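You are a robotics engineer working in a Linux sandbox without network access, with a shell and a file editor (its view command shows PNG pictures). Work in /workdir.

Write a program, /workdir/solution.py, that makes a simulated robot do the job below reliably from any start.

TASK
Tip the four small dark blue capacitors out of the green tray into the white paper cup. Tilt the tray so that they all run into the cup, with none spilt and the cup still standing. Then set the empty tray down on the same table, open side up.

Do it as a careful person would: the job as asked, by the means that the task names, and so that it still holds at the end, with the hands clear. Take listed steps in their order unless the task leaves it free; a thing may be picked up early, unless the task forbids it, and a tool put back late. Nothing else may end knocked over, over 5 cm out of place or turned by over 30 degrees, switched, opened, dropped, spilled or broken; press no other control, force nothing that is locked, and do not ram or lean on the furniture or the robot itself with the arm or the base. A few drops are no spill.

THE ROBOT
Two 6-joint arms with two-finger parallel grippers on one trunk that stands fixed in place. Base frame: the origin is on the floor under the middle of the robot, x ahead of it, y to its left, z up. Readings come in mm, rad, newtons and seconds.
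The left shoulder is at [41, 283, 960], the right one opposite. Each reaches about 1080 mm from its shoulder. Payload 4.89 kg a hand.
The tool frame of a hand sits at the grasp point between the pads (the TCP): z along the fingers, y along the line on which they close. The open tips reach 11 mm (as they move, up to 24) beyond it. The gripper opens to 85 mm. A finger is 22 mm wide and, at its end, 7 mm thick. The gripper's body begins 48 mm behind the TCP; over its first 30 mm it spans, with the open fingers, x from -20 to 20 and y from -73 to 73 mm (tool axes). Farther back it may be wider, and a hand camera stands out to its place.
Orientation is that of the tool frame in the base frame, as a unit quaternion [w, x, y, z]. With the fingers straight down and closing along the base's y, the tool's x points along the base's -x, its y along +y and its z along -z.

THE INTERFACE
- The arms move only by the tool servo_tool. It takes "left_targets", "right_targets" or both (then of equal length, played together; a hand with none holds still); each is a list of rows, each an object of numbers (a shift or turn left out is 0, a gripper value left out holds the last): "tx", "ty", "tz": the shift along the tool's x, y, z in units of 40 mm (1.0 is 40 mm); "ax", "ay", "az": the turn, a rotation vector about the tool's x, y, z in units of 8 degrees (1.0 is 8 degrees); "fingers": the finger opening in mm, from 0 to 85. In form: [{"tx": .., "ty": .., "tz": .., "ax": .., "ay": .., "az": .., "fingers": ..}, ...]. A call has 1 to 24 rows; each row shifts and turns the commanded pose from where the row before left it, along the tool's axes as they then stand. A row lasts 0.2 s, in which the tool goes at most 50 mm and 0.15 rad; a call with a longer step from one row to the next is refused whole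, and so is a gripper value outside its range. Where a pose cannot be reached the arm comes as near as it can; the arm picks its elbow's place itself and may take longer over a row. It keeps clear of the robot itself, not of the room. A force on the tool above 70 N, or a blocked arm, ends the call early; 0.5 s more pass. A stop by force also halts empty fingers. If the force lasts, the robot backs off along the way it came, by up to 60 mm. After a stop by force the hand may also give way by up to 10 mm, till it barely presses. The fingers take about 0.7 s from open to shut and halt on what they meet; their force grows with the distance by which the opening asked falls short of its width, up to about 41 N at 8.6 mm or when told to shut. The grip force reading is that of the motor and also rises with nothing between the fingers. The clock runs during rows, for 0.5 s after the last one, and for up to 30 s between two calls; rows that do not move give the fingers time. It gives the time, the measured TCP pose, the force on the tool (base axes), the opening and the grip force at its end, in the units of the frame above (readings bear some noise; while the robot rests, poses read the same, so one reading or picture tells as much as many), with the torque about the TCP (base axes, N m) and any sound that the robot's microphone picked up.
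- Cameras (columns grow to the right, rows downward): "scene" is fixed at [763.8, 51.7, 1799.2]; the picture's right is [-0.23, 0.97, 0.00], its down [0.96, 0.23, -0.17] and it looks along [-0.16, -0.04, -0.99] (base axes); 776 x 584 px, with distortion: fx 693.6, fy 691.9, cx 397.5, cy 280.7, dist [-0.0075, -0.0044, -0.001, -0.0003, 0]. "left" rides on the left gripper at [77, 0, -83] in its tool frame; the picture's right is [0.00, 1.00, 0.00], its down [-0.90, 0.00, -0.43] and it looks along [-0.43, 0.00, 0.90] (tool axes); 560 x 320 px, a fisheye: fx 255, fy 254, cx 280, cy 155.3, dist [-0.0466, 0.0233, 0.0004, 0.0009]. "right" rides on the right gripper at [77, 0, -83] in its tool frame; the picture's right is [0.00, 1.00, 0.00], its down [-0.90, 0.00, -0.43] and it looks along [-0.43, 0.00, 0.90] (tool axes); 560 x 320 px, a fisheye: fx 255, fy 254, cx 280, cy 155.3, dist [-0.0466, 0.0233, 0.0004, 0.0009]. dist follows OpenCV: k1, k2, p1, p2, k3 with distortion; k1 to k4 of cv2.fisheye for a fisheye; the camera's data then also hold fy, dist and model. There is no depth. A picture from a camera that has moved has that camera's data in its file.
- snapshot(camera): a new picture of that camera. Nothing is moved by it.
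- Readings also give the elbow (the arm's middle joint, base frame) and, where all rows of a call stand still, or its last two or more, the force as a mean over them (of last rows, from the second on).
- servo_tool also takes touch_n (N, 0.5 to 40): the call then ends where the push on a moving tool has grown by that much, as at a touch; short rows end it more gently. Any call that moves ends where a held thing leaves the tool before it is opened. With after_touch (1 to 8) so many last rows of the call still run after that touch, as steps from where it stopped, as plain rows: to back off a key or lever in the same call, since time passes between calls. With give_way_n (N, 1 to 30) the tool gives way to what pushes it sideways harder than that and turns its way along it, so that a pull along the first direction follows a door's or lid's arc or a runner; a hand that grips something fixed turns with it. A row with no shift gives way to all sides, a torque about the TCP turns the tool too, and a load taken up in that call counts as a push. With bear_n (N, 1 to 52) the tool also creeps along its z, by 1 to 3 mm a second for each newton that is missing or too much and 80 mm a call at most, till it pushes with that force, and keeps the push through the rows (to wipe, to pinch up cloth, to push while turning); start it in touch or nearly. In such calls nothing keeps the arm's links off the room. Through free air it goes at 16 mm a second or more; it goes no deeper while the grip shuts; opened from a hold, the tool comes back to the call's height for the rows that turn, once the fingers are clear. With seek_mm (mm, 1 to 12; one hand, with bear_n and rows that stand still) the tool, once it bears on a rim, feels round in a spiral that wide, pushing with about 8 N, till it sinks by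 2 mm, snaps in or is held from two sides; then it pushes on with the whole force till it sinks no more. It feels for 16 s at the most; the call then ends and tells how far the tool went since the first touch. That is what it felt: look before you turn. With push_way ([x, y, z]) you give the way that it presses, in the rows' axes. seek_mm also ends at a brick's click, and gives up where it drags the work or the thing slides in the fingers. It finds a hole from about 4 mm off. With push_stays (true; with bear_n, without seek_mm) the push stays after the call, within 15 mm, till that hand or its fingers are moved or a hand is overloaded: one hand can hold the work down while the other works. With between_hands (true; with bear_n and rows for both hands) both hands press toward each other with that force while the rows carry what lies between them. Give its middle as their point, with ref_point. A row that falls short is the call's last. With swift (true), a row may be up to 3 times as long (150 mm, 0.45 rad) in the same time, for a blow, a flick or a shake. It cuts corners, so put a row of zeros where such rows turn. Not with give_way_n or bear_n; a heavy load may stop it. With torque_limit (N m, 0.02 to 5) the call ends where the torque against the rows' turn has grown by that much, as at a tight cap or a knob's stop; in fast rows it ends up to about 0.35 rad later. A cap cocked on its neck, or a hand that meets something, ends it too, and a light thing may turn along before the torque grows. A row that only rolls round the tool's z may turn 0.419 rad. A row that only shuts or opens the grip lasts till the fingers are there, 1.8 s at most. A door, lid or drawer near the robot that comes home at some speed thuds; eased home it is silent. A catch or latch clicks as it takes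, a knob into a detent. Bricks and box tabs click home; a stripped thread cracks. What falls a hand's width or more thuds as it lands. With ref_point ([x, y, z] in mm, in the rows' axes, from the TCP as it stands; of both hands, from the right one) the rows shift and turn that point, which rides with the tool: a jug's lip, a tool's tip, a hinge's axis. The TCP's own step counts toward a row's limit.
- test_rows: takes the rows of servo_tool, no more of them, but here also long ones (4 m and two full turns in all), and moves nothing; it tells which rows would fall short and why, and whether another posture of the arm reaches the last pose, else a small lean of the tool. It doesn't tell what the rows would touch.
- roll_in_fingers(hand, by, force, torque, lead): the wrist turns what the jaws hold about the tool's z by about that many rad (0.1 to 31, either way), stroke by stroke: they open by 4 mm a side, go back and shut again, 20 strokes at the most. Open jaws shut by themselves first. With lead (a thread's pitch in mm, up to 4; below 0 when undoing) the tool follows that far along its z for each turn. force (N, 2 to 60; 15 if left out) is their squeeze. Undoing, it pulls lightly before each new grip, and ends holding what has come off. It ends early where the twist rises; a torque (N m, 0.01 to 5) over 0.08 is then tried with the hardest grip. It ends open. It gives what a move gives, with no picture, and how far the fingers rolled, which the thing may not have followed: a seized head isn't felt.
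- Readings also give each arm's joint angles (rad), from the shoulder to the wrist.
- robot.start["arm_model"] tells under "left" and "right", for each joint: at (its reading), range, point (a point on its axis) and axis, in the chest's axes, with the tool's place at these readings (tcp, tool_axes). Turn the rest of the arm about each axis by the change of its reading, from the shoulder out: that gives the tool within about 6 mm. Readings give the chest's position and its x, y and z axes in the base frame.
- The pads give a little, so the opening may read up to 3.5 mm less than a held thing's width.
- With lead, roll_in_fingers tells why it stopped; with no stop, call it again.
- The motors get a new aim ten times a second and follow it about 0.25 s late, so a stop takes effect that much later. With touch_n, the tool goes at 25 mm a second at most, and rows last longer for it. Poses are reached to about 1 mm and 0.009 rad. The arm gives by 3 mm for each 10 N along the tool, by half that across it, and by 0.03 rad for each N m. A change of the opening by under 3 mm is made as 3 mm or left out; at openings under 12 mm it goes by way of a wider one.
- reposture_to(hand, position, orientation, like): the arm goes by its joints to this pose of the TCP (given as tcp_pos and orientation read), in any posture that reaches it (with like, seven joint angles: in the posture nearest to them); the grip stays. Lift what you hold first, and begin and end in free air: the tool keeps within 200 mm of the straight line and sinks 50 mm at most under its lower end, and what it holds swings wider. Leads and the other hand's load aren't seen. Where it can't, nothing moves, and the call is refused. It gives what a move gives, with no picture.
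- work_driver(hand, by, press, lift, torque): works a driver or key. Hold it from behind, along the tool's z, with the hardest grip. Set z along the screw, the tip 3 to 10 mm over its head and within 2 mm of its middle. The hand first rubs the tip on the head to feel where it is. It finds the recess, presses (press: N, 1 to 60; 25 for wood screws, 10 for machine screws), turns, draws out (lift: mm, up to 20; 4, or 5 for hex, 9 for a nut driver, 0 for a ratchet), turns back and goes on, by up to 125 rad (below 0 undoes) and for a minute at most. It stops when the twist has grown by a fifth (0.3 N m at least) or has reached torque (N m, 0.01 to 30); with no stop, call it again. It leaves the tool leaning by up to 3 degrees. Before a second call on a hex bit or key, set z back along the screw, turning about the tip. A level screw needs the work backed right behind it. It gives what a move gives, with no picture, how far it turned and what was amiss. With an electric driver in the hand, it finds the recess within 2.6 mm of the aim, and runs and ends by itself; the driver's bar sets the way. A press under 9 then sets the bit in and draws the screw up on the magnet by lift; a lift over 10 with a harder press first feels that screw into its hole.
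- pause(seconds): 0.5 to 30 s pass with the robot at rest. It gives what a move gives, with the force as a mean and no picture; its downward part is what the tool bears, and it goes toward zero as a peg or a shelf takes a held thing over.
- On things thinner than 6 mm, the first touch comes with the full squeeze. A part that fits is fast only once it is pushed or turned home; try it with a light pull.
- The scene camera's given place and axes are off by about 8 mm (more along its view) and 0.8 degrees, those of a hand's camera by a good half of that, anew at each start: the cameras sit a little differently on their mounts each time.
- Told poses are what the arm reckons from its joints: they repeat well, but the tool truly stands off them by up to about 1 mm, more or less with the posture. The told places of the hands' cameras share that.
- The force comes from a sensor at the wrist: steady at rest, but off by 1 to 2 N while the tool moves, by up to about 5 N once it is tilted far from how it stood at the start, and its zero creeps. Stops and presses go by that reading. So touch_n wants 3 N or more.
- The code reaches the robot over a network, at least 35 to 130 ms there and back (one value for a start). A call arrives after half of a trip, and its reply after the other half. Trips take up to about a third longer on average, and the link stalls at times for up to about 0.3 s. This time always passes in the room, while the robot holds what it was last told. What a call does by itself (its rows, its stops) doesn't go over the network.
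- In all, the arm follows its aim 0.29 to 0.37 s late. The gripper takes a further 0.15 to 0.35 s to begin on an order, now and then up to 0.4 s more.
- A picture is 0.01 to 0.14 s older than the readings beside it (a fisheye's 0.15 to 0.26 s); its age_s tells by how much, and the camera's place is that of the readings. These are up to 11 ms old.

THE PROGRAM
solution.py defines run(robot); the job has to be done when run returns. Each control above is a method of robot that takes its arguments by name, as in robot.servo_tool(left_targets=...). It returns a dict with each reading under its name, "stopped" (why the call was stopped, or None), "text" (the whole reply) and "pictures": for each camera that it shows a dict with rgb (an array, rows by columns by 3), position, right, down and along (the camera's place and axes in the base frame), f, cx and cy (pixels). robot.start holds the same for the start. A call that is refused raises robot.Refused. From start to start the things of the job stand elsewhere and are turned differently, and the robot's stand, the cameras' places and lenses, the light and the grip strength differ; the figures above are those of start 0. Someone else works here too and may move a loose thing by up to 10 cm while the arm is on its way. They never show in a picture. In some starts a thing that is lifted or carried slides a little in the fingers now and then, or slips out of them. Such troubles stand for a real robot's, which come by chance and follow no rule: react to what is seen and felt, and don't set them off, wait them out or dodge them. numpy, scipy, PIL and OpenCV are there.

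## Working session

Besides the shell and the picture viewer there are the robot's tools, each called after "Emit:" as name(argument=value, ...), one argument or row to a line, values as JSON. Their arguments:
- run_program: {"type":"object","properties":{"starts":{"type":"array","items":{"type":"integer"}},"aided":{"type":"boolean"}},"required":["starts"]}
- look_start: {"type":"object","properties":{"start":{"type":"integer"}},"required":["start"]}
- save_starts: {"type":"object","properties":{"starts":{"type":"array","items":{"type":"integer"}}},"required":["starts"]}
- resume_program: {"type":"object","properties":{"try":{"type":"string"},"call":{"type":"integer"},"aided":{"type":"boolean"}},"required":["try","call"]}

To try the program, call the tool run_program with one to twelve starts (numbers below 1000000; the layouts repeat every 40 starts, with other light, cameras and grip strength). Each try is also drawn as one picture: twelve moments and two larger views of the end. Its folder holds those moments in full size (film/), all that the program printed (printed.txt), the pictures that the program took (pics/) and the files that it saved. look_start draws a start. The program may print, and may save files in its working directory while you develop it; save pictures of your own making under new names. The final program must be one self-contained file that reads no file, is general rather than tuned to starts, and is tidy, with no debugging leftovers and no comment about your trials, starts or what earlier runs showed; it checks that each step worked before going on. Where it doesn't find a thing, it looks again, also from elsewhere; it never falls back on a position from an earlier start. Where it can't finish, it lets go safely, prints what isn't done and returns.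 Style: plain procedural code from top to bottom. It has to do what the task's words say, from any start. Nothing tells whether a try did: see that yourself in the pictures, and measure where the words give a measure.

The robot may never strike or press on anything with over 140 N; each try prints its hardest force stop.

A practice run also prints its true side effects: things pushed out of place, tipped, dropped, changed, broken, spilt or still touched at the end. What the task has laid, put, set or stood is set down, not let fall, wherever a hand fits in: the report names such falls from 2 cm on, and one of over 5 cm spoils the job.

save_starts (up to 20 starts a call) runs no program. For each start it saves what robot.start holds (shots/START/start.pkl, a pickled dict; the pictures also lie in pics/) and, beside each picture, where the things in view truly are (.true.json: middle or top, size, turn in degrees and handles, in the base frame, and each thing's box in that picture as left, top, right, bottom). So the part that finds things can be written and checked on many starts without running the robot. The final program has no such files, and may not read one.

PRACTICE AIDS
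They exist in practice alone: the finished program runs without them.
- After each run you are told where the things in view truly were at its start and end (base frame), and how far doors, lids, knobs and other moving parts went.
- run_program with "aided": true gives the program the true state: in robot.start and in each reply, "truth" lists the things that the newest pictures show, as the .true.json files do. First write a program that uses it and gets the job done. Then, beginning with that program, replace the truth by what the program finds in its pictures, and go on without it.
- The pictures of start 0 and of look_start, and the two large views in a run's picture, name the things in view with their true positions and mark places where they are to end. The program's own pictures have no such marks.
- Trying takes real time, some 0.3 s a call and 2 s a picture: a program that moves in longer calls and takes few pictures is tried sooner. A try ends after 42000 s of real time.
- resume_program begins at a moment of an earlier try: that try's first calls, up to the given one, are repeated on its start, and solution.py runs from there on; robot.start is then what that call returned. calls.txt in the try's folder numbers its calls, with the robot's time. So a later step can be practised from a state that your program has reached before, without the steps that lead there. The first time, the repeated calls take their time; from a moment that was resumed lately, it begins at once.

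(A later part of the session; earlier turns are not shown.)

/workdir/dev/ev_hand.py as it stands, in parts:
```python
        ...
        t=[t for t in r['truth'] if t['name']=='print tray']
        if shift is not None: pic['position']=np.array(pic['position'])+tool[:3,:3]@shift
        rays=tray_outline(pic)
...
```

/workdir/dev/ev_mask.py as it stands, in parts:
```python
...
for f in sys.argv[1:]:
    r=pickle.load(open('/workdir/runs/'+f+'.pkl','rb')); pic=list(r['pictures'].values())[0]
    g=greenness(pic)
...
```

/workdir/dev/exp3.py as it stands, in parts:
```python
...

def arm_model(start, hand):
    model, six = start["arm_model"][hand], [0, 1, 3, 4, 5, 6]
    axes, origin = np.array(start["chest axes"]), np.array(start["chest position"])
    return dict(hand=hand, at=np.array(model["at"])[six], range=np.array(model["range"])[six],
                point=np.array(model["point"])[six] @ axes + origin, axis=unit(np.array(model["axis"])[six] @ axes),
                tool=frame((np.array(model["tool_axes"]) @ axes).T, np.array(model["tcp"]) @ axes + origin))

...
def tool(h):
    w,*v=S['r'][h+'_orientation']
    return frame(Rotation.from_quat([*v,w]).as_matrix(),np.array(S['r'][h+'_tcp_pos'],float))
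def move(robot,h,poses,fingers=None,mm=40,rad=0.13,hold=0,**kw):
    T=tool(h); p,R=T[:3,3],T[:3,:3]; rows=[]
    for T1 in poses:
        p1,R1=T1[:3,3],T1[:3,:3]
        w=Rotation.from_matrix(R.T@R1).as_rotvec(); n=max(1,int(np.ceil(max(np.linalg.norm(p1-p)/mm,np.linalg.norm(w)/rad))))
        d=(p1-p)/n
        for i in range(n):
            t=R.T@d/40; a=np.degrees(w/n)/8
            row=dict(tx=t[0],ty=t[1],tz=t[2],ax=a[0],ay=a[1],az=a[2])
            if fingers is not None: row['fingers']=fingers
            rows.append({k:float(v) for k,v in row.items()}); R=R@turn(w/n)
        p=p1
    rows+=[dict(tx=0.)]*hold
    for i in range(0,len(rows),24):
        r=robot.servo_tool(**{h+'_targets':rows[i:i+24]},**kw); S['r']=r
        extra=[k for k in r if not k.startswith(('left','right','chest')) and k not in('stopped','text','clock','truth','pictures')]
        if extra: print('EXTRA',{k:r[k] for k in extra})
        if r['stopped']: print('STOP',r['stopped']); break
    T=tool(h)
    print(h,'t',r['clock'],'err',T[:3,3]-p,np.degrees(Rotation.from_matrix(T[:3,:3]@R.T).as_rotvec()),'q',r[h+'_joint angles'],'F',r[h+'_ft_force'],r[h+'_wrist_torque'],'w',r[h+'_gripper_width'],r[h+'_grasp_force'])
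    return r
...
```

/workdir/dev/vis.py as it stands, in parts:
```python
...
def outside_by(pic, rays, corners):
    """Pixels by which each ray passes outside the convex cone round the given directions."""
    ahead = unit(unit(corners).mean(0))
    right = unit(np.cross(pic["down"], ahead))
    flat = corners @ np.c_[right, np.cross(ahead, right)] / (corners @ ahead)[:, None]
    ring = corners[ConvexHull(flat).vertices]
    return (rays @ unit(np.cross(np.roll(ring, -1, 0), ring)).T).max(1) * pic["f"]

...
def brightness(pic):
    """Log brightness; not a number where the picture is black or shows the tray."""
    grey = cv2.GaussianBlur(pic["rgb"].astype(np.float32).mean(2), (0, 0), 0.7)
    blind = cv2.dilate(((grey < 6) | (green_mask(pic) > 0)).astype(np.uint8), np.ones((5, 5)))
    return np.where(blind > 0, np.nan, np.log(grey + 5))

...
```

View /workdir/dev/m.png

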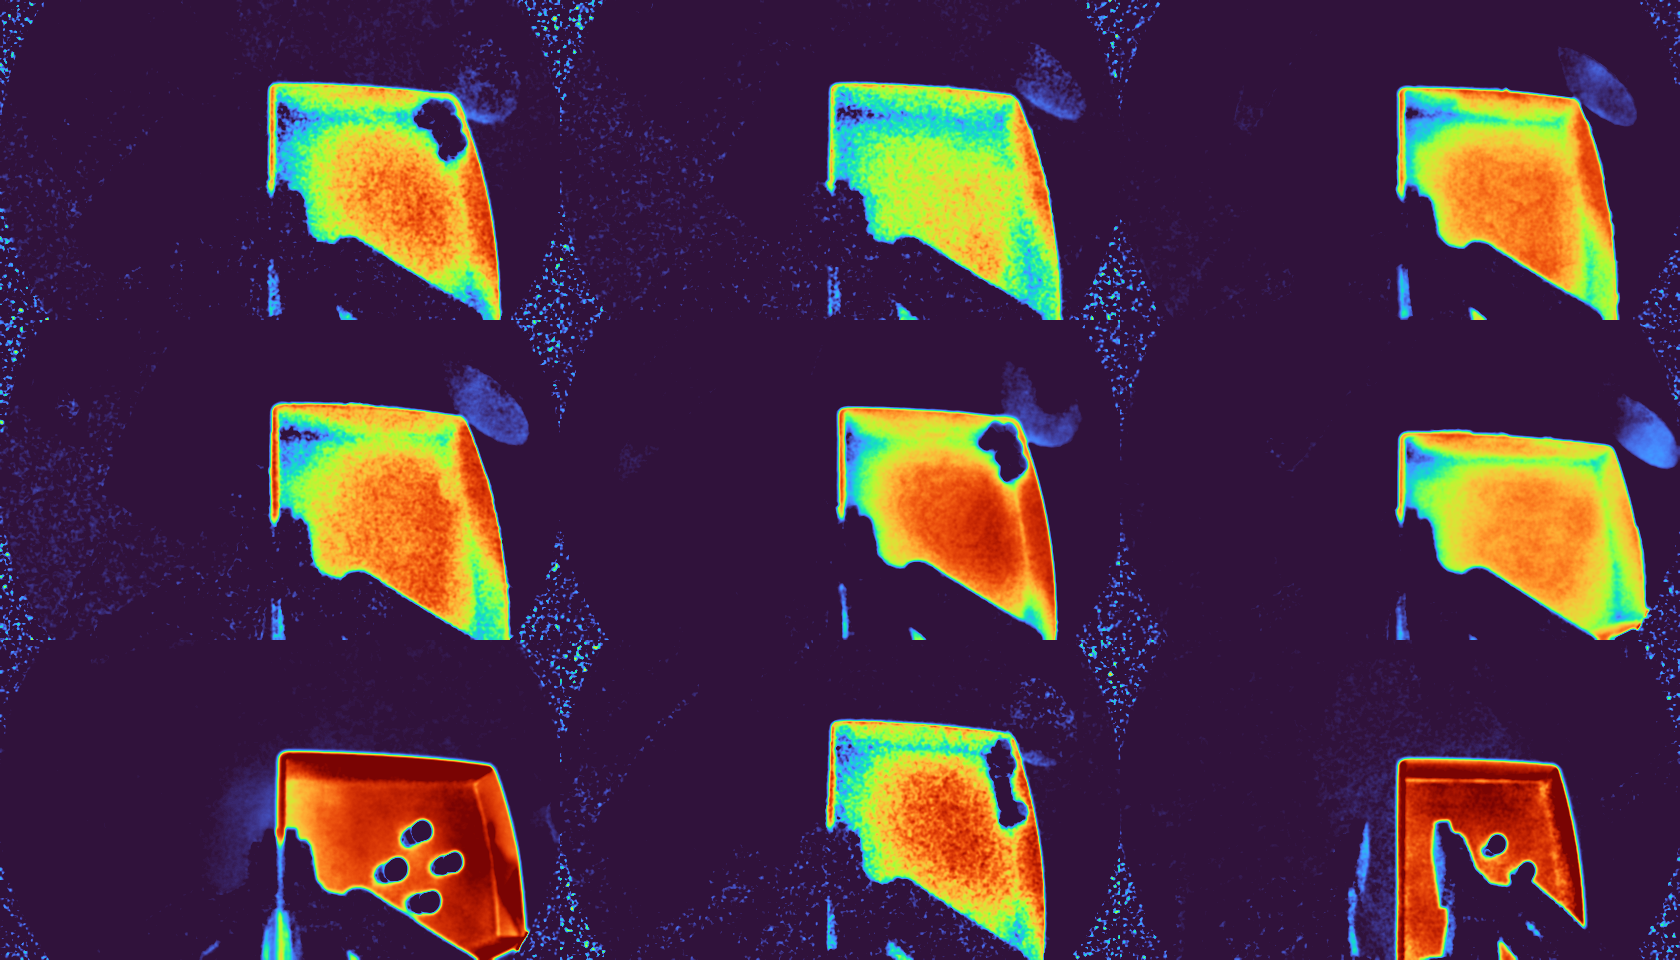

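```bash
cd /workdir/dev; cat > main.py <<'EOF'
"""Tip the capacitors out of the green tray into the paper cup, then set the tray down.

One hand pinches a wall of the tray, tilts it until the capacitors have gathered in the
opposite corner, and pours them over that corner. The camera on that hand watches the
tray, its contents and the cup. Lengths are in mm, poses are 4 x 4 matrices. The tray's
frame lies in the middle of its underside; the cup's place is the middle of its rim.
"""
from types import SimpleNamespace

import cv2
import numpy as np
from scipy.optimize import least_squares
from scipy.spatial import ConvexHull
from scipy.spatial.transform import Rotation

X, Y, Z = np.eye(3)
HANDS = {"left": 1, "right": -1}

TRAY_HALF, TRAY_HEIGHT, WALL, FLOOR = np.array([80.0, 65.0]), 30.0, 3.0, 4.0
CUP_RADIUS, CUP_HEIGHT = 38.0, 92.0

LEAN = np.radians(50)
OPENING = 32.0
TOUCH_HEIGHT = FLOOR + 24 * np.cos(LEAN) + 11 * np.sin(LEAN) - 0.5
PINCH_HEIGHT = TOUCH_HEIGHT + 2.5
HOVER = 180.0
ATTEMPTS = 12

# A stage of a trip: the tray's tilt in degrees, the share of the way to the goal, how far
# it stays behind the goal, and the height of its lowest point over the table.
POUR_STAGES = [(0, 0, 0, 20), (15, 0, 0, 20), (30, 0, 0, 20), (45, 0, 0, 20), (58, 0, 0, 30),
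               (70, 0, 0, 60), (70, 0.1, 20, CUP_HEIGHT + 20), (70, 0.4, 20, CUP_HEIGHT + 20),
               (70, 0.7, 20, CUP_HEIGHT + 25), (80, 1, 10, CUP_HEIGHT + 35),
               (90, 1, 15, CUP_HEIGHT + 15), (100, 1, 15, CUP_HEIGHT + 10),
               (112, 1, 15, CUP_HEIGHT + 10), (124, 1, 15, CUP_HEIGHT + 10)]
LIFTED, GATHERED, UPENDED, OVER_CUP, BRINK, TIPPED = 0, 2, 5, 9, 11, 13
LEVEL_STAGES = [(0, share, 0, 30) for share in np.linspace(0, 1, 5)]


class Trouble(Exception):
    """A step did not work out."""


# ---------------------------------------------------------------- geometry

def dot(a, b):
    return (a * b).sum(-1)


def length(v):
    return np.linalg.norm(v, axis=-1)


def unit(v):
    return v / np.maximum(length(v), 1e-9)[..., None]


def wrap(radians):
    return (radians + np.pi) % (2 * np.pi) - np.pi


def angle(a, b, axis):
    """The turn about the axis that takes a to b."""
    return np.arctan2(dot(np.cross(a, b), axis), dot(a, b) - dot(a, axis) * dot(b, axis))


def turn(vector):
    return Rotation.from_rotvec(vector).as_matrix()


def frame(rotation=np.eye(3), position=np.zeros(3)):
    pose = np.zeros(np.broadcast_shapes(rotation.shape[:-2], np.shape(position)[:-1]) + (4, 4))
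    pose[..., :3, :3], pose[..., :3, 3], pose[..., 3, 3] = rotation, position, 1
    return pose


def place(pose, points):
    return points @ np.swapaxes(pose[..., :3, :3], -1, -2) + pose[..., None, :3, 3]


def raised(pose, height):
    return frame(position=Z * height) @ pose


def spin_between(a, b):
    """The rotation vector, in the axes of pose a, that turns it to pose b."""
    return Rotation.from_matrix(a[:3, :3].T @ b[:3, :3]).as_rotvec()


def apart(a, b):
    """How far two poses differ, a turn counting as the arc that it makes at 100 mm."""
    return np.hypot(length(a[:3, 3] - b[:3, 3]), 100 * length(spin_between(a, b)))


def heading_of(pose):
    return np.arctan2(pose[1, 0], pose[0, 0])


def leaning_tool(lean, position):
    """A tool with its camera on top, leaning from straight down toward x."""
    return frame(turn(-Y * lean) @ np.diag([1.0, -1.0, -1.0]), position)


def ring(count):
    angles = np.arange(count) * 2 * np.pi / count
    return np.c_[np.cos(angles), np.sin(angles), np.zeros(count)]


def grid(centre, reach, pitch):
    steps = np.arange(-reach, reach + pitch / 2, pitch)
    return centre + steps[:, None, None] * X + steps[None, :, None] * Y


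def tray_corners(half):
    """Points round the tray's rounded corners, at its foot and at its rim."""
    bend = 5.0
    centres = np.array([[1, 1], [-1, 1], [-1, -1], [1, -1]]) * (half - bend)
    return np.array([[*(centre + bend * ring(12)[(3 * quarter + i) % 12, :2]), z]
                     for quarter, centre in enumerate(centres) for i in range(4)
                     for z in (0, TRAY_HEIGHT)])


# ---------------------------------------------------------------- pictures

def camera_axes(pic):
    return np.array([pic["right"], pic["down"], pic["along"]])


def pixels_of(pic, points):
    local, k = (points - pic["position"]) @ camera_axes(pic).T, pic["dist"]
    if pic.get("model") == "fisheye":
        off = np.arctan2(length(local[..., :2]), local[..., 2])
        flat = unit(local[..., :2]) * (off * np.polyval([*k[::-1], 1], off ** 2))[..., None]
    else:
        flat, skew = local[..., :2] / np.maximum(local[..., 2:], 1), np.array([k[3], k[2]])
        square = np.minimum(dot(flat, flat), 1)[..., None]
        radial = np.polyval([k[4], k[1], k[0], 1], square)
        flat = flat * (radial + 2 * dot(flat, skew)[..., None]) + square * skew
    return flat * [pic["f"], pic["fy"]] + [pic["cx"], pic["cy"]]


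def rays_of(pic, pixels):
    matrix = np.array([[pic["f"], 0, pic["cx"]], [0, pic["fy"], pic["cy"]], [0, 0, 1]])
    lens = cv2.fisheye if pic.get("model") == "fisheye" else cv2
    flat = lens.undistortPoints(pixels.astype(float)[:, None], matrix, np.array(pic["dist"], float))
    return unit(np.c_[flat[:, 0], np.ones(len(flat))] @ camera_axes(pic))


def sample(image, pic, points):
    """What the image shows at a sheet of points; not a number outside the picture."""
    pixels = pixels_of(pic, points).astype(np.float32)
    return cv2.remap(image.astype(np.float32), pixels[..., 0], pixels[..., 1], cv2.INTER_LINEAR,
                     borderValue=np.nan)


def balanced(pic):
    """The picture, smoothed and freed of its colour cast."""
    rgb = cv2.GaussianBlur(pic["rgb"].astype(np.float32), (0, 0), 0.9) + 1
    lit = rgb[rgb.min(2) > min(10, rgb.min(2).mean() / 2)]
    return rgb * np.median(lit[:, 1:2] / lit, axis=0)


def greenness(rgb):
    return (rgb[..., 1] - np.maximum(rgb[..., 0], rgb[..., 2])) / np.maximum(rgb[..., 1], 25)


def green_mask(pic):
    rgb, box = balanced(pic), np.ones((5, 5))
    core = cv2.morphologyEx(np.uint8(greenness(rgb) > 0.14), cv2.MORPH_OPEN, np.ones((3, 3)))
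    excess = rgb[..., 1] - (rgb[..., 0] + rgb[..., 2]) / 2
    fringe = (cv2.dilate(core, box) > 0) & (excess > 0.5 * cv2.dilate(excess, box))
    return np.uint8(fringe | (cv2.erode(core, box) > 0))


def brightness(pic):
    """Log brightness; not a number where the picture is black or shows the tray."""
    grey = cv2.GaussianBlur(pic["rgb"].astype(np.float32).mean(2), (0, 0), 0.7)
    blind = cv2.dilate(np.uint8(grey < 6) | green_mask(pic), np.ones((5, 5)))
    return np.where(blind > 0, np.nan, np.log(grey + 5))


def outside_by(pic, rays, directions):
    """Pixels by which each ray passes outside the convex cone round the given directions."""
    ahead = unit(unit(directions).mean(0))
    right = unit(np.cross(pic["down"], ahead))
    flat = directions @ np.c_[right, np.cross(ahead, right)] / (directions @ ahead)[:, None]
    hull = directions[ConvexHull(flat).vertices]
    return (rays @ unit(np.cross(np.roll(hull, -1, 0), hull)).T).max(1) * pic["f"]


def green_outline(pic):
    """Rays along the outer edge of the largest green patch, or None."""
    mask = green_mask(pic)
    count, labels, stats, _ = cv2.connectedComponentsWithStats(mask)
    areas = stats[1:, cv2.CC_STAT_AREA]
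    if count < 2 or areas.max() < 600:
        return None
    patch = np.uint8(labels == 1 + areas.argmax())
    edge = max(cv2.findContours(patch, cv2.RETR_EXTERNAL, cv2.CHAIN_APPROX_NONE)[0], key=len)[:, 0]
    rays = rays_of(pic, edge)
    framed = np.all((edge > 2) & (edge < np.array(mask.shape[::-1]) - 3), axis=1)
    rays = rays[framed & (outside_by(pic, rays, rays) > -1.5)]
    return rays[::max(1, len(rays) // 150)] if len(rays) > 60 else None


def fit_tray(pic, guess, half, slack, pivot=np.zeros(3)):
    """The tray's pose from its outline, or None. Slack: its likely shifts and turns (degrees)."""
    rays, corners = green_outline(pic), tray_corners(half)
    if rays is None:
        return None

    def posed(change):
        rotation = turn(np.radians(change[3:]))
        return guess @ frame(rotation, change[:3] + pivot - rotation @ pivot)

    def misses(change):
        return outside_by(pic, rays, place(posed(change), corners) - pic["position"]) + 0.5

    def residuals(change, soft):
        miss = misses(change)
        return np.r_[0.3 * miss / (1 + (miss / soft) ** 2) ** 0.25, change / slack]

    change = np.zeros(6)
    for soft in (5.0, 1.0):
        change = least_squares(residuals, change, args=(soft,), max_nfev=40).x
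    return posed(change) if np.mean(np.abs(misses(change)) < 1.5) > 0.75 else None


def find_tray(pic):
    """The pose of a tray that lies level in full view, or None. Its size tells its distance."""
    rays = green_outline(pic)
    if rays is None or rays[:, 2].max() > -0.3:
        return None
    middle, size, degrees = cv2.minAreaRect(np.float32(-500 * rays[:, :2] / rays[:, 2:]))
    if not 1.05 < max(size) / max(min(size), 1) < 1.45:
        return None
    rim = pic["position"] + np.array([*middle, -500]) * 2 * TRAY_HALF.sum() / sum(size)
    guess = frame(turn(Z * np.radians(degrees + 90 * (size[0] < size[1]))), rim - Z * TRAY_HEIGHT)
    return fit_tray(pic, guess, TRAY_HALF, [50, 50, 200, 0.5, 0.5, 20])


def find_cup(pic, near, reach):
    """The middle of a light rim round a darker hollow, level with near, or None."""
    light, pitch, border = brightness(pic), 1.5, 40
    spots = grid(near, reach + border * pitch, pitch)
    flat = sample(light, pic, spots)

    def around(offset):
        return np.roll(flat, -np.round(offset[:2] / pitch).astype(int), (0, 1))

    edged, hollow, seen = np.zeros((3,) + flat.shape, np.float32)
    for way in ring(24):
        step = around(way * CUP_RADIUS) - around(way * (CUP_RADIUS - 6))
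        depth = around(way * (CUP_RADIUS + 9)) - around(way * 15)
        edged += np.nan_to_num(np.clip(step / 0.2, -1, 1))
        hollow += np.nan_to_num(np.clip(depth / 0.3, -1, 1))
        seen += np.isfinite(step)
    inner = np.s_[border:-border, border:-border]
    score = np.where(seen >= 14, np.minimum(edged, 1.5 * hollow) / (seen + 3), 0)[inner]
    middle = spots[inner][np.unravel_index(score.argmax(), score.shape)]

    ways, radii = ring(72), np.arange(CUP_RADIUS - 9, CUP_RADIUS + 5, 0.5)
    rise = np.diff(sample(light, pic, middle + ways[:, None] * radii[:, None]), axis=1)
    clear = np.isfinite(rise).all(1)
    if score.max() < 0.65 or clear.sum() < 30:
        return None
    edge = ways[clear, :2] * (radii[rise[clear].argmax(1), None] + 0.25)
    fit = least_squares(lambda c: np.r_[length(edge - c[:2]) - c[2], c[2] - CUP_RADIUS + 2],
                        [0, 0, CUP_RADIUS - 2], loss="cauchy")
    return middle + [*fit.x[:2], 0] if np.mean(np.abs(fit.fun) < 2) > 0.7 else None


def contents(pic, tray, half):
    """Patches of spots, in the tray's frame, at which something else shows inside the tray."""
    spots, eye = grid(Z * 14, 100, 1.0), place(np.linalg.inv(tray), np.array([pic["position"]]))[0]
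    at_rim = eye + (spots - eye) * (TRAY_HEIGHT - eye[2]) / (spots[..., 2:] - eye[2])
    foreign = sample(greenness(balanced(pic)), pic, place(tray, spots)) < 0.05
    foreign &= np.all(np.abs(at_rim[..., :2]) < half - WALL, axis=-1)
    disc = cv2.getStructuringElement(cv2.MORPH_ELLIPSE, (7, 7))
    count, labels = cv2.connectedComponents(cv2.morphologyEx(np.uint8(foreign), cv2.MORPH_OPEN, disc))
    return [spots[labels == label] for label in range(1, count)]


# ---------------------------------------------------------------- planning

def arm_model(start, hand):
    """The arm's six moving joints and its tool, in the base frame."""
    model, six = start["arm_model"][hand], [0, 1, 3, 4, 5, 6]
    axes, origin = np.array(start["chest axes"]), np.array(start["chest position"])
    at, limits, point, axis = (np.array(model[key])[six] for key in ("at", "range", "point", "axis"))
    tool = frame((model["tool_axes"] @ axes).T, model["tcp"] @ axes + origin)
    return SimpleNamespace(at=at, limits=limits, point=point @ axes + origin, axis=unit(axis @ axes),
                           tool=tool)


def posture(arm, tools):
    """Joint angles (elbow up) for the tool poses, and balls that enclose forearm and hand."""
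    point, axis, at = arm.point, arm.axis, arm.at
    x, _, z, tcp = np.moveaxis(tools[..., :3, :], -1, 0)
    x0, _, z0, tcp0 = arm.tool[:3].T
    hand_length = dot(tcp0 - point[4], z0)
    wrist0, wrist = tcp0 - hand_length * z0, tcp - hand_length * z
    out = (wrist - point[0]) * [1, 1, 0]
    sine = np.clip(dot(wrist0 - point[0], axis[1]) / length(out), -1, 1)[..., None]
    across = sine * unit(out) + np.sqrt(1 - sine ** 2) * np.cross(Z, unit(out))
    ahead, ahead0 = np.cross(across, Z), np.cross(axis[1], Z)
    fifth = unit(np.cross(across, z)) * np.sign(dot(np.cross(axis[1], z0), axis[4]))
    knuckle = wrist - fifth * dot(wrist0 - point[3], axis[4])
    upper, fore = (np.hypot(dot(link, ahead0), link[2]) for link in np.diff(point[1:4], axis=0))
    far, high = dot(knuckle - point[0], ahead), knuckle[..., 2] - point[0, 2]
    cosine = (far ** 2 + high ** 2 - upper ** 2 - fore ** 2) / (2 * upper * fore)
    bend = np.arccos(np.clip(cosine, -1, 1))
    lift = np.arctan2(far, high) - np.arctan2(fore * np.sin(bend), upper + fore * np.cos(bend))
    pitch = angle(ahead, fifth, across) - angle(ahead0, axis[4], axis[1])
    joints = np.stack([
        at[0] + angle(axis[1], across, axis[0]), lift, bend,
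        at[3] + lift - at[1] + bend - at[2] - pitch,
        at[4] + angle(across, z, fifth) - angle(axis[1], z0, axis[4]),
        at[5] + angle(fifth, x, z * dot(axis[5], z0)) - angle(axis[4], x0, axis[5])], -1)
    elbow = point[0] + upper * (np.sin(lift)[..., None] * ahead + np.cos(lift)[..., None] * Z)
    side = knuckle - across * dot(wrist0 - point[3], axis[1])
    centres = np.stack([(side + elbow) / 2, side, knuckle, wrist, tcp - 150 * z, tcp - 90 * z,
                        tcp + 77 * x - 83 * z], -2)
    middle = arm.limits.mean(1)
    return middle + wrap(joints - middle), centres, np.array([55, 65, 60, 55, 45, 45, 35])


def cup_gap(points, cup):
    beside, above = length((points - cup)[..., :2]) - CUP_RADIUS, points[..., 2] - cup[2]
    return np.hypot(np.maximum(beside, 0), np.maximum(above, 0))


def strain(job, trip, trays):
    """The cost of holding the tray at these poses, infinite where it cannot be, and the joints."""
    arm, corners = job.arms[trip.hand], tray_corners(trip.half)
    joints, centres, radii = posture(arm, trays @ trip.tool)
    room = np.minimum(joints - arm.limits[:, 0], arm.limits[:, 1] - joints).min(-1)
    arm_gap = (np.minimum(centres[..., 2] - job.table, cup_gap(centres, job.cup)) - radii).min(-1)
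    edges = np.linspace(corners[2::8], np.roll(corners[2::8], 1, 0), 6).reshape(-1, 3)
    tray_gap = cup_gap(place(trays, np.r_[edges, edges + Z * TRAY_HEIGHT]), job.cup).min(-1)
    margins = np.stack([(room - 0.06) / 0.3, (joints[..., 2] - 0.3) / 0.6,
                        (np.sin(joints[..., 4]) - 0.3) / 0.4, (arm_gap - 10) / 50, (tray_gap - 2) / 8])
    return np.where(margins.min(0) > 0, (np.maximum(1 - margins, 0) ** 2).sum(0), np.inf), joints


def stage_pose(job, trip, stage, heading):
    """The tray's pose at a stage of its trip, for one heading or for many."""
    tilt, share, back, height = stage
    swing = turn(np.multiply.outer(heading, Z))
    rotation = swing @ turn(np.cross(Z, trip.way) * np.radians(tilt))
    at_rest = trip.rest[:3, 3] - rotation @ Z * TRAY_HEIGHT / 2
    at_goal = trip.goal - back * swing @ trip.way - rotation @ trip.lip
    position = (1 - share) * at_rest + share * at_goal
    lowest = place(frame(rotation), tray_corners(trip.half))[..., 2].min(-1)
    position[..., 2] = job.table + height - lowest
    return frame(rotation, position)


def route(job, trip):
    """The easiest run of the tray's headings through the stages of the trip, and its cost."""
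    turns = np.radians(np.arange(0, 360, 7.5))
    headings, swing = heading_of(trip.rest) + turns, np.abs(wrap(turns[:, None] - turns))
    total, last = strain(job, trip, np.stack([raised(trip.rest, h) for h in (HOVER, 50, 0)]))
    total, last, choices = np.where(turns == 0, total.sum(), np.inf), last[-1], []
    for index, stage in enumerate(trip.stages):
        if np.isinf(total.min()):
            return None, np.inf
        cost, joints = strain(job, trip, stage_pose(job, trip, stage, headings))
        step = np.abs(joints[:, None] - last).max(-1)
        limit = np.radians(1 if index == 0 else 16 if stage[0] > 85 else 31)
        effort = 0.3 * (step ** 2 + (swing / limit) ** 2)
        options = np.where((step < 1) & (swing < limit), total + effort, np.inf)
        choices.append(options.argmin(1))
        total, last = options.min(1) + cost, joints
    picks = [total.argmin()]
    for choice in choices[:0:-1]:
        picks.append(choice[picks[-1]])
    return headings[picks[::-1]], total.min()


def plan_trip(job, pouring):
    """The best way to take the tray and to pour it or to put it back; None if there is none."""
    trips = []
    for hand, quarter, side, offset in [(hand, quarter, side, offset) for hand in HANDS
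                                        for quarter in range(4) for side in (1, -1)
                                        for offset in (0, -25, 25)]:
        half, rest = np.roll(TRAY_HALF, quarter), job.tray @ frame(turn(Z * quarter * np.pi / 2))
        tool = leaning_tool(LEAN, [offset, side * (half[1] - WALL / 2), PINCH_HEIGHT])
        if np.all(np.abs(place(np.linalg.inv(rest), job.load) - tool[:3, 3])[:, :2] < 28, axis=1).any():
            continue
        trip = SimpleNamespace(hand=hand, half=half, rest=rest, tool=tool, way=unit(X - side * Y),
                               pouring=pouring, pinch=None)
        if pouring:
            corner = np.array([half[0], -side * half[1], TRAY_HEIGHT])
            trip.stages, trip.goal, trip.lip = POUR_STAGES, job.cup, corner
        else:
            trip.stages, trip.goal, trip.lip = LEVEL_STAGES, job.home, np.zeros(3)
        trip.headings, cost = route(job, trip)
        failures = sum(apart(rest @ tool, missed) < 20 for missed in job.missed)
        trip.cost = cost + abs(offset) / 25 + 3 * failures
        trips.append(trip)
    return min((trip for trip in trips if trip.cost < np.inf), key=lambda t: t.cost, default=None)


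# ---------------------------------------------------------------- moving and looking

def tool_pose(job, hand):
    w, *vector = job.readings[hand + "_orientation"]
    return frame(Rotation.from_quat([*vector, w]).as_matrix(), job.readings[hand + "_tcp_pos"])


def move(job, hand, poses, mm=40, rad=0.13, fingers=None, **touch):
    """Lead the tool through the poses, by at most mm and rad a row. Return whether it was stopped."""
    pose, rows = tool_pose(job, hand), []
    for goal in poses:
        shift, spin = goal[:3, 3] - pose[:3, 3], spin_between(pose, goal)
        count = int(max(length(shift) / mm, length(spin) / rad)) + 1
        for row in range(count):
            axes = pose[:3, :3] @ turn(spin * row / count)
            steps = np.r_[shift @ axes / 40, np.degrees(spin) / 8] / count
            rows.append(dict(zip(("tx", "ty", "tz", "ax", "ay", "az"), steps.tolist())))
        pose = goal
    rows += [{"tx": 0.0}] * (1 if fingers is None else 3)
    if fingers is not None:
        rows[0]["fingers"] = fingers
    for first in range(0, len(rows), 24):
        job.readings = job.robot.servo_tool(**{hand + "_targets": rows[first:first + 24]}, **touch)
        if job.readings["stopped"]:
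            return True
    return False


def move_freely(job, hand, poses, **how):
    if move(job, hand, poses, **how) or apart(tool_pose(job, hand), poses[-1]) > 8:
        raise Trouble(f"the {hand} hand did not get where it was sent")


def swing_to(job, hand, pose):
    """Take the empty hand through free air to a pose, in the posture that the plans assume."""
    if apart(tool_pose(job, hand), pose) < 5:
        return
    joints = np.insert(posture(job.arms[hand], pose)[0], 2, 0.0)
    orientation = np.roll(Rotation.from_matrix(pose[:3, :3]).as_quat(), 1)
    job.readings = job.robot.reposture_to(hand=hand, position=pose[:3, 3].tolist(),
                                          orientation=orientation.tolist(), like=joints.tolist())
    if apart(tool_pose(job, hand), pose) > 15:
        raise Trouble(f"the {hand} hand did not get where it was sent")


def park(job, hand):
    swing_to(job, hand, frame(np.diag([-1.0, 1.0, -1.0]), [400, HANDS[hand] * 480, 1200]))


def look(job, camera):
    """A new picture, with the camera's place corrected as far as that is known."""
    pic = dict(job.robot.snapshot(camera=camera)["pictures"][camera])
    pic["position"] = pic["position"] + job.camera_shift[camera] @ camera_axes(pic)
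    return pic


def views(job):
    """Pictures of the table: from the scene camera, then from the hands in ever new places."""
    for hand in HANDS:
        park(job, hand)
    yield look(job, "scene")
    for hand, side in HANDS.items():
        for x, y in ((720, 120), (520, 120), (520, -120), (720, -120), (680, 380), (480, 380)):
            swing_to(job, hand, leaning_tool(np.radians(25), [x, side * y, 1100]))
            yield look(job, hand)
        park(job, hand)
        yield look(job, "scene")


# ---------------------------------------------------------------- the steps of the job

def survey(job):
    """Find the tray, what lies in it, and the cup."""
    job.tray = job.cup = None
    for pic in views(job):
        if job.tray is None:
            job.tray = find_tray(pic)
            if job.tray is None:
                continue
            patches = contents(pic, job.tray, TRAY_HALF)
            job.load = place(job.tray, np.vstack([np.zeros((0, 3)), *patches]))
            if job.home is None:
                job.table = job.tray[2, 3]
            job.tray = frame(turn(Z * heading_of(job.tray)), [*job.tray[:2, 3], job.table])
        job.cup = find_cup(pic, job.tray[:3, 3] + Z * CUP_HEIGHT, 420)
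        if job.cup is not None:
            return
    raise Trouble("the tray is not to be seen" if job.tray is None else "no standing cup is to be seen")


def approach(job, trip):
    """Bring the open fingers over the wall, aiming anew with the hand's camera on the way."""
    planned = trip.rest
    for hand in HANDS:
        if hand != trip.hand:
            park(job, hand)
    swing_to(job, trip.hand, raised(planned @ trip.tool, HOVER))
    for height in (HOVER, 50, 50, 50):
        move_freely(job, trip.hand, [raised(trip.rest @ trip.tool, height)], fingers=OPENING)
        seen = fit_tray(look(job, trip.hand), trip.rest, trip.half, [50, 50, 20, 0.5, 0.5, 20])
        if seen is None or apart(seen, planned) > 55:
            raise Trouble("the tray is not where it was seen before")
        aimed, trip.rest = trip.rest, frame(turn(Z * heading_of(seen)), seen[:3, 3])
        if height < HOVER and apart(aimed, trip.rest) < 8:
            return
    raise Trouble("the tray does not stay in its place")


def pinch(job, trip):
    """Feel for the tray's floor, shut the fingers on the wall, and see how the tray sits in them."""
    hand, aim = trip.hand, trip.rest @ trip.tool
    job.missed.append(aim)
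    if move(job, hand, [raised(aim, 45), raised(aim, 12)], mm=5, touch_n=5):
        raise Trouble("a finger met something above the tray's floor")
    if not move(job, hand, [raised(aim, -20)], mm=2, touch_n=4):
        raise Trouble("the fingers did not find the tray's floor")
    level = tool_pose(job, hand)[2, 3] - TOUCH_HEIGHT
    trip.rest, aim = (raised(pose, level - trip.rest[2, 3]) for pose in (trip.rest, aim))
    move_freely(job, hand, [aim], mm=10)
    move(job, hand, [aim], fingers=0)
    if not holding(job, hand):
        raise Trouble("the fingers did not shut on the tray's wall")
    job.missed.pop()
    job.placed = False
    if job.home is None:
        job.home, job.table = trip.rest[:3, 3], level

    # The wall now lies between the pads at a known depth, which shows up the camera's own offset.
    pic, tool, spot = look(job, hand), tool_pose(job, hand), trip.tool[:3, 3]
    tray = tool @ np.linalg.inv(trip.tool)
    seen = fit_tray(pic, tray, trip.half, [20, 20, 20, 0.3, 0.3, 2], spot)
    if seen is None or apart(seen, tray) > 25:
        raise Trouble("the tray does not show between the fingers")
    error = place(seen, spot[None])[0] - tool[:3, 3]
    shift = np.array([dot(error, tool[:3, 1]), 0, error[2] / pic["along"][2]])
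    job.camera_shift[hand] = job.camera_shift[hand] - shift
    trip.pinch = trip.tool = np.linalg.inv(frame(position=-shift @ camera_axes(pic)) @ seen) @ tool


def holding(job, hand):
    return 1.2 < job.readings[hand + "_gripper_width"] < WALL + 4.5


def watch(job, trip):
    """See how the tray sits in the fingers now. Return the picture and the tray's pose."""
    for _ in range(2):
        if not holding(job, trip.hand):
            break
        pic, tool = look(job, trip.hand), tool_pose(job, trip.hand)
        tray = fit_tray(pic, tool @ np.linalg.inv(trip.pinch), trip.half, [8, 1, 10, 2, 8, 1],
                        trip.pinch[:3, 3])
        if tray is not None:
            trip.tool = np.linalg.inv(tray) @ tool
            return pic, tray
        job.readings = job.robot.pause(seconds=0.5)
    raise Trouble("the tray has left the fingers" if not holding(job, trip.hand)
                  else "the tray is not seen clearly in the fingers")


def stage_poses(job, trip):
    return np.array([stage_pose(job, trip, *pair) for pair in zip(trip.stages, trip.headings)])


def nearest_stage(job, trip):
    tool = tool_pose(job, trip.hand)
    return int(np.argmin([apart(tool, pose @ trip.tool) for pose in stage_poses(job, trip)]))


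def carry(job, trip, last, mm=20, rad=0.07):
    """Take the tray forward or back through the stages of its trip, up to the given one."""
    first = nearest_stage(job, trip)
    indices = np.linspace(first, last, abs(last - first) + 1).round().astype(int)
    trays = stage_poses(job, trip)[indices[1:] if first != last else indices]
    if last >= first and np.isinf(strain(job, trip, trays)[0].sum()):
        raise Trouble("the way ahead is out of the arm's reach")
    stopped = move(job, trip.hand, trays @ trip.tool, mm=mm, rad=rad)
    arrived = apart(tool_pose(job, trip.hand), trays[-1] @ trip.tool) < 8
    pic, tray = watch(job, trip)
    if stopped or not arrived:
        raise Trouble("the tray did not get where it was sent")
    return pic, tray


def carry_on(job, trip, last, **pace):
    """Carry the tray forward, and make sure that the pinch is still deep and square."""
    pic, tray = carry(job, trip, last, **pace)
    if trip.tool[2, 3] > PINCH_HEIGHT + 8 or length(spin_between(trip.tool, trip.pinch)) > 0.2:
        raise Trouble("the tray has slid too far in the fingers")
    return pic, tray


def load_seen(trip, pic, tray):
    """Spots in the held tray at which capacitors show, the hand's own outline left out."""
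    patches = [patch for patch in contents(pic, tray, trip.half)
               if length((patch - trip.tool[:3, 3])[:, :2]).min() > 15 and len(patch) > 80]
    return np.vstack([np.zeros((0, 3)), *patches])


def aim_at_cup(job, trip, pic, tray):
    """Find the cup under the tray's lip. Return whether the aim needed no large change."""
    cup = find_cup(pic, job.cup, 130)
    if cup is None:
        raise Trouble("the cup is not seen under the tray")
    steady, job.cup, trip.goal = length(cup - job.cup) < 10, cup, cup
    return steady


def pour(job, trip):
    """Gather the capacitors in the corner, bring that over the cup and tip them in."""
    carry_on(job, trip, LIFTED, mm=8)
    cup = find_cup(look(job, "scene"), np.array([*job.cup[:2], job.table + CUP_HEIGHT]), 130)
    job.cup = trip.goal = np.array([*(job.cup if cup is None else cup)[:2], job.table + CUP_HEIGHT])
    carry_on(job, trip, GATHERED, mm=15, rad=0.04)
    carry_on(job, trip, UPENDED)
    for _ in range(3):
        pic, tray = carry_on(job, trip, OVER_CUP)
        if aim_at_cup(job, trip, pic, tray):
            break
    load, sideways = load_seen(trip, pic, tray), np.cross(Z, trip.way)
    if len(load):
        spread = (load - trip.lip) @ sideways
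        trip.lip = trip.lip + sideways * np.clip(0.3 * (spread.min() + spread.max()), -10, 10)
    for _ in range(3):
        sat = trip.tool
        pic, tray = carry_on(job, trip, BRINK, mm=10, rad=0.04)
        if aim_at_cup(job, trip, pic, tray) and apart(sat, trip.tool) < 4:
            break
    else:
        raise Trouble("the tray's lip does not settle over the cup")
    pic, tray = carry(job, trip, TIPPED, mm=10, rad=0.02)
    job.poured = not (length((load_seen(trip, pic, tray) - trip.lip)[:, :2]) < 60).any()


def set_down(job, trip):
    """Bring the tray back level and lower it until the table bears it."""
    if not trip.pouring:
        stage = nearest_stage(job, trip)
    else:
        stage = LIFTED
        if nearest_stage(job, trip) > UPENDED:
            carry(job, trip, UPENDED, mm=25, rad=0.09)
        pic, tray = carry(job, trip, LIFTED, mm=25, rad=0.09)
        job.poured = job.poured and len(load_seen(trip, pic, tray)) == 0
    over = stage_poses(job, trip)[stage]
    down = raised(over, job.table - over[2, 3]) @ trip.tool
    touched = (move(job, trip.hand, [raised(down, 8)], mm=5, touch_n=4)
               or move(job, trip.hand, [raised(down, -15)], mm=2, touch_n=4))
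    _, tray = watch(job, trip)
    if not touched or abs(tray[2, 3] - job.table) > 6 or tray[2, 2] < np.cos(0.1):
        raise Trouble("the tray did not come to rest on the table")
    job.placed = True


def let_go(job, hand):
    """Open the fingers and lift the hand clear."""
    move(job, hand, [tool_pose(job, hand)], fingers=OPENING)
    tool = tool_pose(job, hand)
    rise = max(job.table + PINCH_HEIGHT + HOVER - tool[2, 3], 0)
    move(job, hand, [raised(tool, min(rise, 40)), raised(tool, rise)], mm=20)


def make_trip(job, trip):
    """Take the tray, pour or shift it, and put it down again whatever happens on the way."""
    try:
        approach(job, trip)
        pinch(job, trip)
        try:
            if trip.pouring:
                pour(job, trip)
            else:
                carry_on(job, trip, LIFTED, mm=8)
                carry_on(job, trip, len(LEVEL_STAGES) - 1)
        except Trouble as trouble:
            if not holding(job, trip.hand):
                raise
            print(f"Putting the tray down: {trouble}.")
        set_down(job, trip)
    finally:
        let_go(job, trip.hand)


def run(robot):
    job = SimpleNamespace(robot=robot, readings=robot.start, home=None, missed=[], poured=False,
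                          placed=True, arms={hand: arm_model(robot.start, hand) for hand in HANDS},
                          camera_shift={camera: np.zeros(3) for camera in ("scene", *HANDS)})
    for _ in range(ATTEMPTS):
        try:
            survey(job)
            if job.poured and job.placed and len(job.load) == 0:
                print("Done: the tray is tipped out and set down, and the cup stands.")
                return
            trip = None if job.poured and len(job.load) == 0 else plan_trip(job, pouring=True)
            if trip is None and job.home is not None:
                trip = plan_trip(job, pouring=False)
            if trip is None:
                raise Trouble("the tray and the cup are out of reach")
            make_trip(job, trip)
        except (Trouble, robot.Refused) as trouble:
            print(f"Looking again: {trouble}.")
    print("Not done.")
EOF
cat > wrap.py <<'EOF'


# ==== development wrapper ====
import pickle as _pickle, time as _time, traceback as _tb
np.set_printoptions(suppress=True, linewidth=200, precision=1)
_L = []
def _log(*a):
    open('log.txt', 'a').write(' '.join(str(x) for x in a) + '\n')
_print = print
def print(*a):
    _log('PRINT', *a); _print(*a)
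class _Robot:
    def __init__(s, r): s.r = r; s.start = r.start; s.Refused = r.Refused; s.n = 0; s.last = r.start
    def __getattr__(s, name):
        def call(**kw):
            s.n += 1
            try: out = getattr(s.r, name)(**kw)
            except s.r.Refused as e:
                _log(s.n, name, 'REFUSED', e); raise
            if name == 'snapshot':
                d = dict(out); d['readings'] = {k: v for k, v in s.last.items() if k.startswith(('left', 'right'))}
                _pickle.dump(d, open('p%03d_%s.pkl' % (s.n, kw['camera']), 'wb'))
                _log(s.n, 'snap', kw['camera'], [(t['name'][:3], t['centre'], t['yaw'], t['tilt']) for t in out.get('truth', []) if t['name'] in ('print tray', 'paper cup')])
            else:
                s.last = out
                h = kw.get('hand') or ('left' if 'left_targets' in kw else 'right')
                _log(s.n, name[:5], h, len(kw.get(h + '_targets', [])), 't', out['clock'], out[h + '_tcp_pos'], 'F', out[h + '_ft_force'], 'w', out[h + '_gripper_width'], out[h + '_grasp_force'], out.get('heard', ''), (out['stopped'] or '')[:110])
            return out
        return call
def _trace(name, show):
    f = globals()[name]
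    def g(*a, **k):
        out = f(*a, **k); _log('   ', name, show(out, *a)); return out
    globals()[name] = g
def _pose(T): return 'None' if T is None else '%s %s' % (T[:3, 3], np.degrees(Rotation.from_matrix(T[:3, :3]).as_rotvec()))
_trace('find_cup', lambda o, *a: o)
_trace('find_tray', lambda o, *a: _pose(o))
_trace('survey', lambda o, job: 'load %d' % len(job.load))
_trace('plan_trip', lambda t, *a: t and (t.hand, t.pouring, round(t.cost, 1), t.tool[:3, 3], np.degrees(wrap(t.headings)).round()))
_trace('approach', lambda o, job, t: _pose(t.rest))
_trace('pinch', lambda o, job, t: 'table %.1f shift %s pinch %s' % (job.table, job.camera_shift[t.hand], t.pinch[:3, 3]))
_trace('watch', lambda o, job, t: 'centre %s slide %s %s' % (place(o[1], Z[None] * 15)[0], t.tool[:3, 3] - t.pinch[:3, 3], np.degrees(spin_between(t.pinch, t.tool))))
_trace('load_seen', lambda o, t, *a: (len(o), (o - t.lip).mean(0) if len(o) else ''))
_run = run
def run(robot):
    try: _run(_Robot(robot))
    except Exception:
        _log(_tb.format_exc()); raise
EOF
cat > ev1.py <<'EOF'
from main import *
import pickle,glob,json,time,os
np.set_printoptions(suppress=True,linewidth=220,precision=1)
for s in range(20):
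    d=pickle.load(open(f'/workdir/shots/{s}/start.pkl','rb')); T=json.load(open(f'/workdir/shots/{s}/pics/000_scene.true.json'))['things']
    pic=d['pictures']['scene']; t0=time.time(); tray=find_tray(pic)
    P=contents(pic,tray,TRAY_HALF)
    cup=find_cup(pic,tray[:3,3]+Z*92,420)
    job=SimpleNamespace(arms={h:arm_model(d,h) for h in HANDS},tray=frame(turn(Z*heading_of(tray)),tray[:3,3]),table=tray[2,3],cup=cup,load=place(tray,np.vstack(P)),missed=[],home=None)
    t1=time.time(); t=plan_trip(job,True)
    print(s,tray[:3,3]+15*Z-T[0]['centre'],[len(p) for p in P],cup-46*Z-T[1]['centre'],t.hand,round(t.cost,1),t.tool[:3,3],np.degrees(wrap(t.headings-t.headings[0])).round()[[5,9,13]],round(t1-t0,1),round(time.time()-t1,1))
EOF
python ev1.py
```

```text
0 [ 1.1 13.6 15. ] [101, 102, 100, 99] [-1.1 13.6 15. ] left 0.3 [ 0.  63.5 29.9] [0. 0. 0.] 0.4 0.3
1 [15.3  0.5 16.4] [98, 92, 91, 91] [14.1  4.8 16.4] left 0.4 [ 0.  63.5 29.9] [ 0. -8. -8.] 0.3 0.4
2 [16.9  0.6 10.9] [119, 116, 124, 114] [13.   2.9 10.9] left 2.1 [ 0.  63.5 29.9] [ -8. -30. -30.] 0.3 0.3
3 [ -8.1   2.2 -10.1] [133, 127, 125, 132] [ -7.3   1.8 -10.1] left 0.4 [ 0.  63.5 29.9] [-15. -22. -22.] 0.3 0.7
4 [-16.9  -1.3  20.6] [112, 111, 114, 111] [-17.2   2.8  20.6] left 0.6 [ 0.  63.5 29.9] [ -8. -22. -22.] 0.3 0.3
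5 [-14.2   6.6  -6.2] [119, 113, 117, 114] [-12.6   7.7  -6.2] left 0.4 [ 0.  63.5 29.9] [ 0. -8. -8.] 0.3 0.3
6 [-1.9  2.  -5.4] [113, 112, 106, 113] [-3.2  2.3 -5.4] left 0.3 [ 0.  63.5 29.9] [ 0. -8. -8.] 0.3 0.5
7 [-0.1  7.6  3.6] [133, 131, 127, 126] [0.7 6.3 3.6] left 1.0 [ 0.  63.5 29.9] [ -8. -23. -23.] 0.3 0.3
8 [ 1.4  3.9 -4. ] [130, 127, 119, 105] [ 0.9  3.7 -4. ] left 0.4 [ 0.  63.5 29.9] [ -8. -15. -15.] 0.3 0.5
9 [  6.3  -9.  -19.5] [115, 114, 112, 109] [  6.4  -8.9 -19.5] left 0.4 [ 0.  63.5 29.9] [-22. -22. -22.] 0.3 0.7
10 [ 14.  -14.2   6.5] [104, 102, 105, 102] [ 14.  -10.1   6.5] left 0.4 [ 0.  63.5 29.9] [-8. -8. -8.] 0.3 0.4
11 [-5.4 19.9 -0.8] [102, 103, 102, 102] [-5.3 22.8 -0.8] left 0.3 [ 0.  63.5 29.9] [ 0. -8. -8.] 0.3 0.5
12 [-1.8  0.9 -1.1] [128, 115, 117, 110] [-3.6  0.  -1.1] left 0.3 [ 0.  63.5 29.9] [ 0. -8. -8.] 0.3 0.5
13 [12.9 22.6  9.5] [102, 106, 111, 101] [11.5 26.9  9.5] left 0.4 [ 0.  63.5 29.9] [-8. -8. -8.] 0.3 0.5
14 [8.4 7.1 0.1] [107, 106, 110, 98] [6.8 7.7 0.1] left 0.4 [ 0.  63.5 29.9] [-8. -8. -8.] 0.3 0.4
15 [ 0.9 -2.2 14.2] [100, 98, 105, 98] [-1.6  2.3 14.2] left 0.3 [ 0.  63.5 29.9] [ 0. -7. -7.] 0.3 0.5
16 [-4.7  0.3 -6.1] [124, 115, 119, 115] [-5.1 -0.5 -6.1] left 0.4 [ 0.  63.5 29.9] [ 0. -8. -8.] 0.3 0.5
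17 [ 10.3 -14.9  -2.5] [115, 118, 117, 115] [  8.6 -12.4  -2.5] right 0.5 [ 0.  78.5 29.9] [-38. -67. -67.] 0.3 0.4
18 [-5.   9.8 -2.6] [98, 102, 104, 102] [-4.5 11.5 -2.6] left 0.4 [ 0.  63.5 29.9] [-15. -22. -22.] 0.3 0.6
19 [-4.  17.6 14.3] [119, 119, 117, 110] [-1.5 16.2 14.3] left 0.6 [ 0.  63.5 29.9] [ -8. -15. -15.] 0.3 0.3
```

```bash
cd /workdir; cat dev/main.py dev/wrap.py > solution.py; python -c "import ast;ast.parse(open('solution.py').read())"
```

```text
(no output)
```

Emit:
run_program(
  starts=[2,17],
  aided=true,
)

```text
start 2: the program ran to its end; ended at 66 s after 39 calls; force stops 0; side effects: none; picture: runs/005_start2/film.png
truly, at the start (base frame, mm): print tray middle [860.0, 120.0, 755.0], turned -90.0 degrees; paper cup middle [879.0, -101.0, 786.0], turned 177.0 degrees; capacitor middle [860.0, 100.0, 755.0], turned 180.0 degrees; capacitor middle [860.0, 140.0, 755.0], turned 180.0 degrees; capacitor middle [880.0, 120.0, 755.0], turned 180.0 degrees; capacitor middle [840.0, 120.0, 755.0], turned 180.0 degrees; third wall-side table top top [1095.0, 533.0, 740.0], turned -89.0 degrees
truly, at the end (base frame, mm): print tray middle [859.0, 121.0, 755.0], turned -90.0 degrees; paper cup middle [878.0, -102.0, 786.0], turned -178.0 degrees; capacitor middle [867.0, -110.0, 757.0], turned 78.0 degrees; capacitor middle [890.0, -98.0, 752.0], turned -75.0 degrees; capacitor middle [872.0, -91.0, 753.0], turned 150.0 degrees; capacitor middle [887.0, -112.0, 752.0], turned -75.0 degrees; third wall-side table top top [1095.0, 533.0, 740.0], turned -89.0 degrees
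Done: the tray is tipped out and set down, and the cup stands.

start 17: the program ran to its end; ended at 65 s after 39 calls; force stops 0; side effects: none; picture: runs/005_start17/film.png
truly, at the start (base frame, mm): print tray middle [810.0, 70.0, 755.0], turned -90.0 degrees; paper cup middle [829.0, -151.0, 786.0], turned 177.0 degrees; capacitor middle [810.0, 50.0, 755.0], turned 180.0 degrees; capacitor middle [810.0, 90.0, 755.0], turned 180.0 degrees; capacitor middle [830.0, 70.0, 755.0], turned 180.0 degrees; capacitor middle [790.0, 70.0, 755.0], turned 180.0 degrees; third wall-side table top top [1045.0, 484.0, 740.0], turned -89.0 degrees
truly, at the end (base frame, mm): print tray middle [813.0, 65.0, 755.0], turned -90.0 degrees; paper cup middle [827.0, -155.0, 786.0], turned 178.0 degrees; capacitor middle [815.0, -170.0, 769.0], turned -174.0 degrees; capacitor middle [842.0, -164.0, 757.0], turned 147.0 degrees; capacitor middle [819.0, -167.0, 752.0], turned 57.0 degrees; capacitor middle [830.0, -143.0, 757.0], turned 86.0 degrees; third wall-side table top top [1045.0, 484.0, 740.0], turned -89.0 degrees
Done: the tray is tipped out and set down, and the cup stands.
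```

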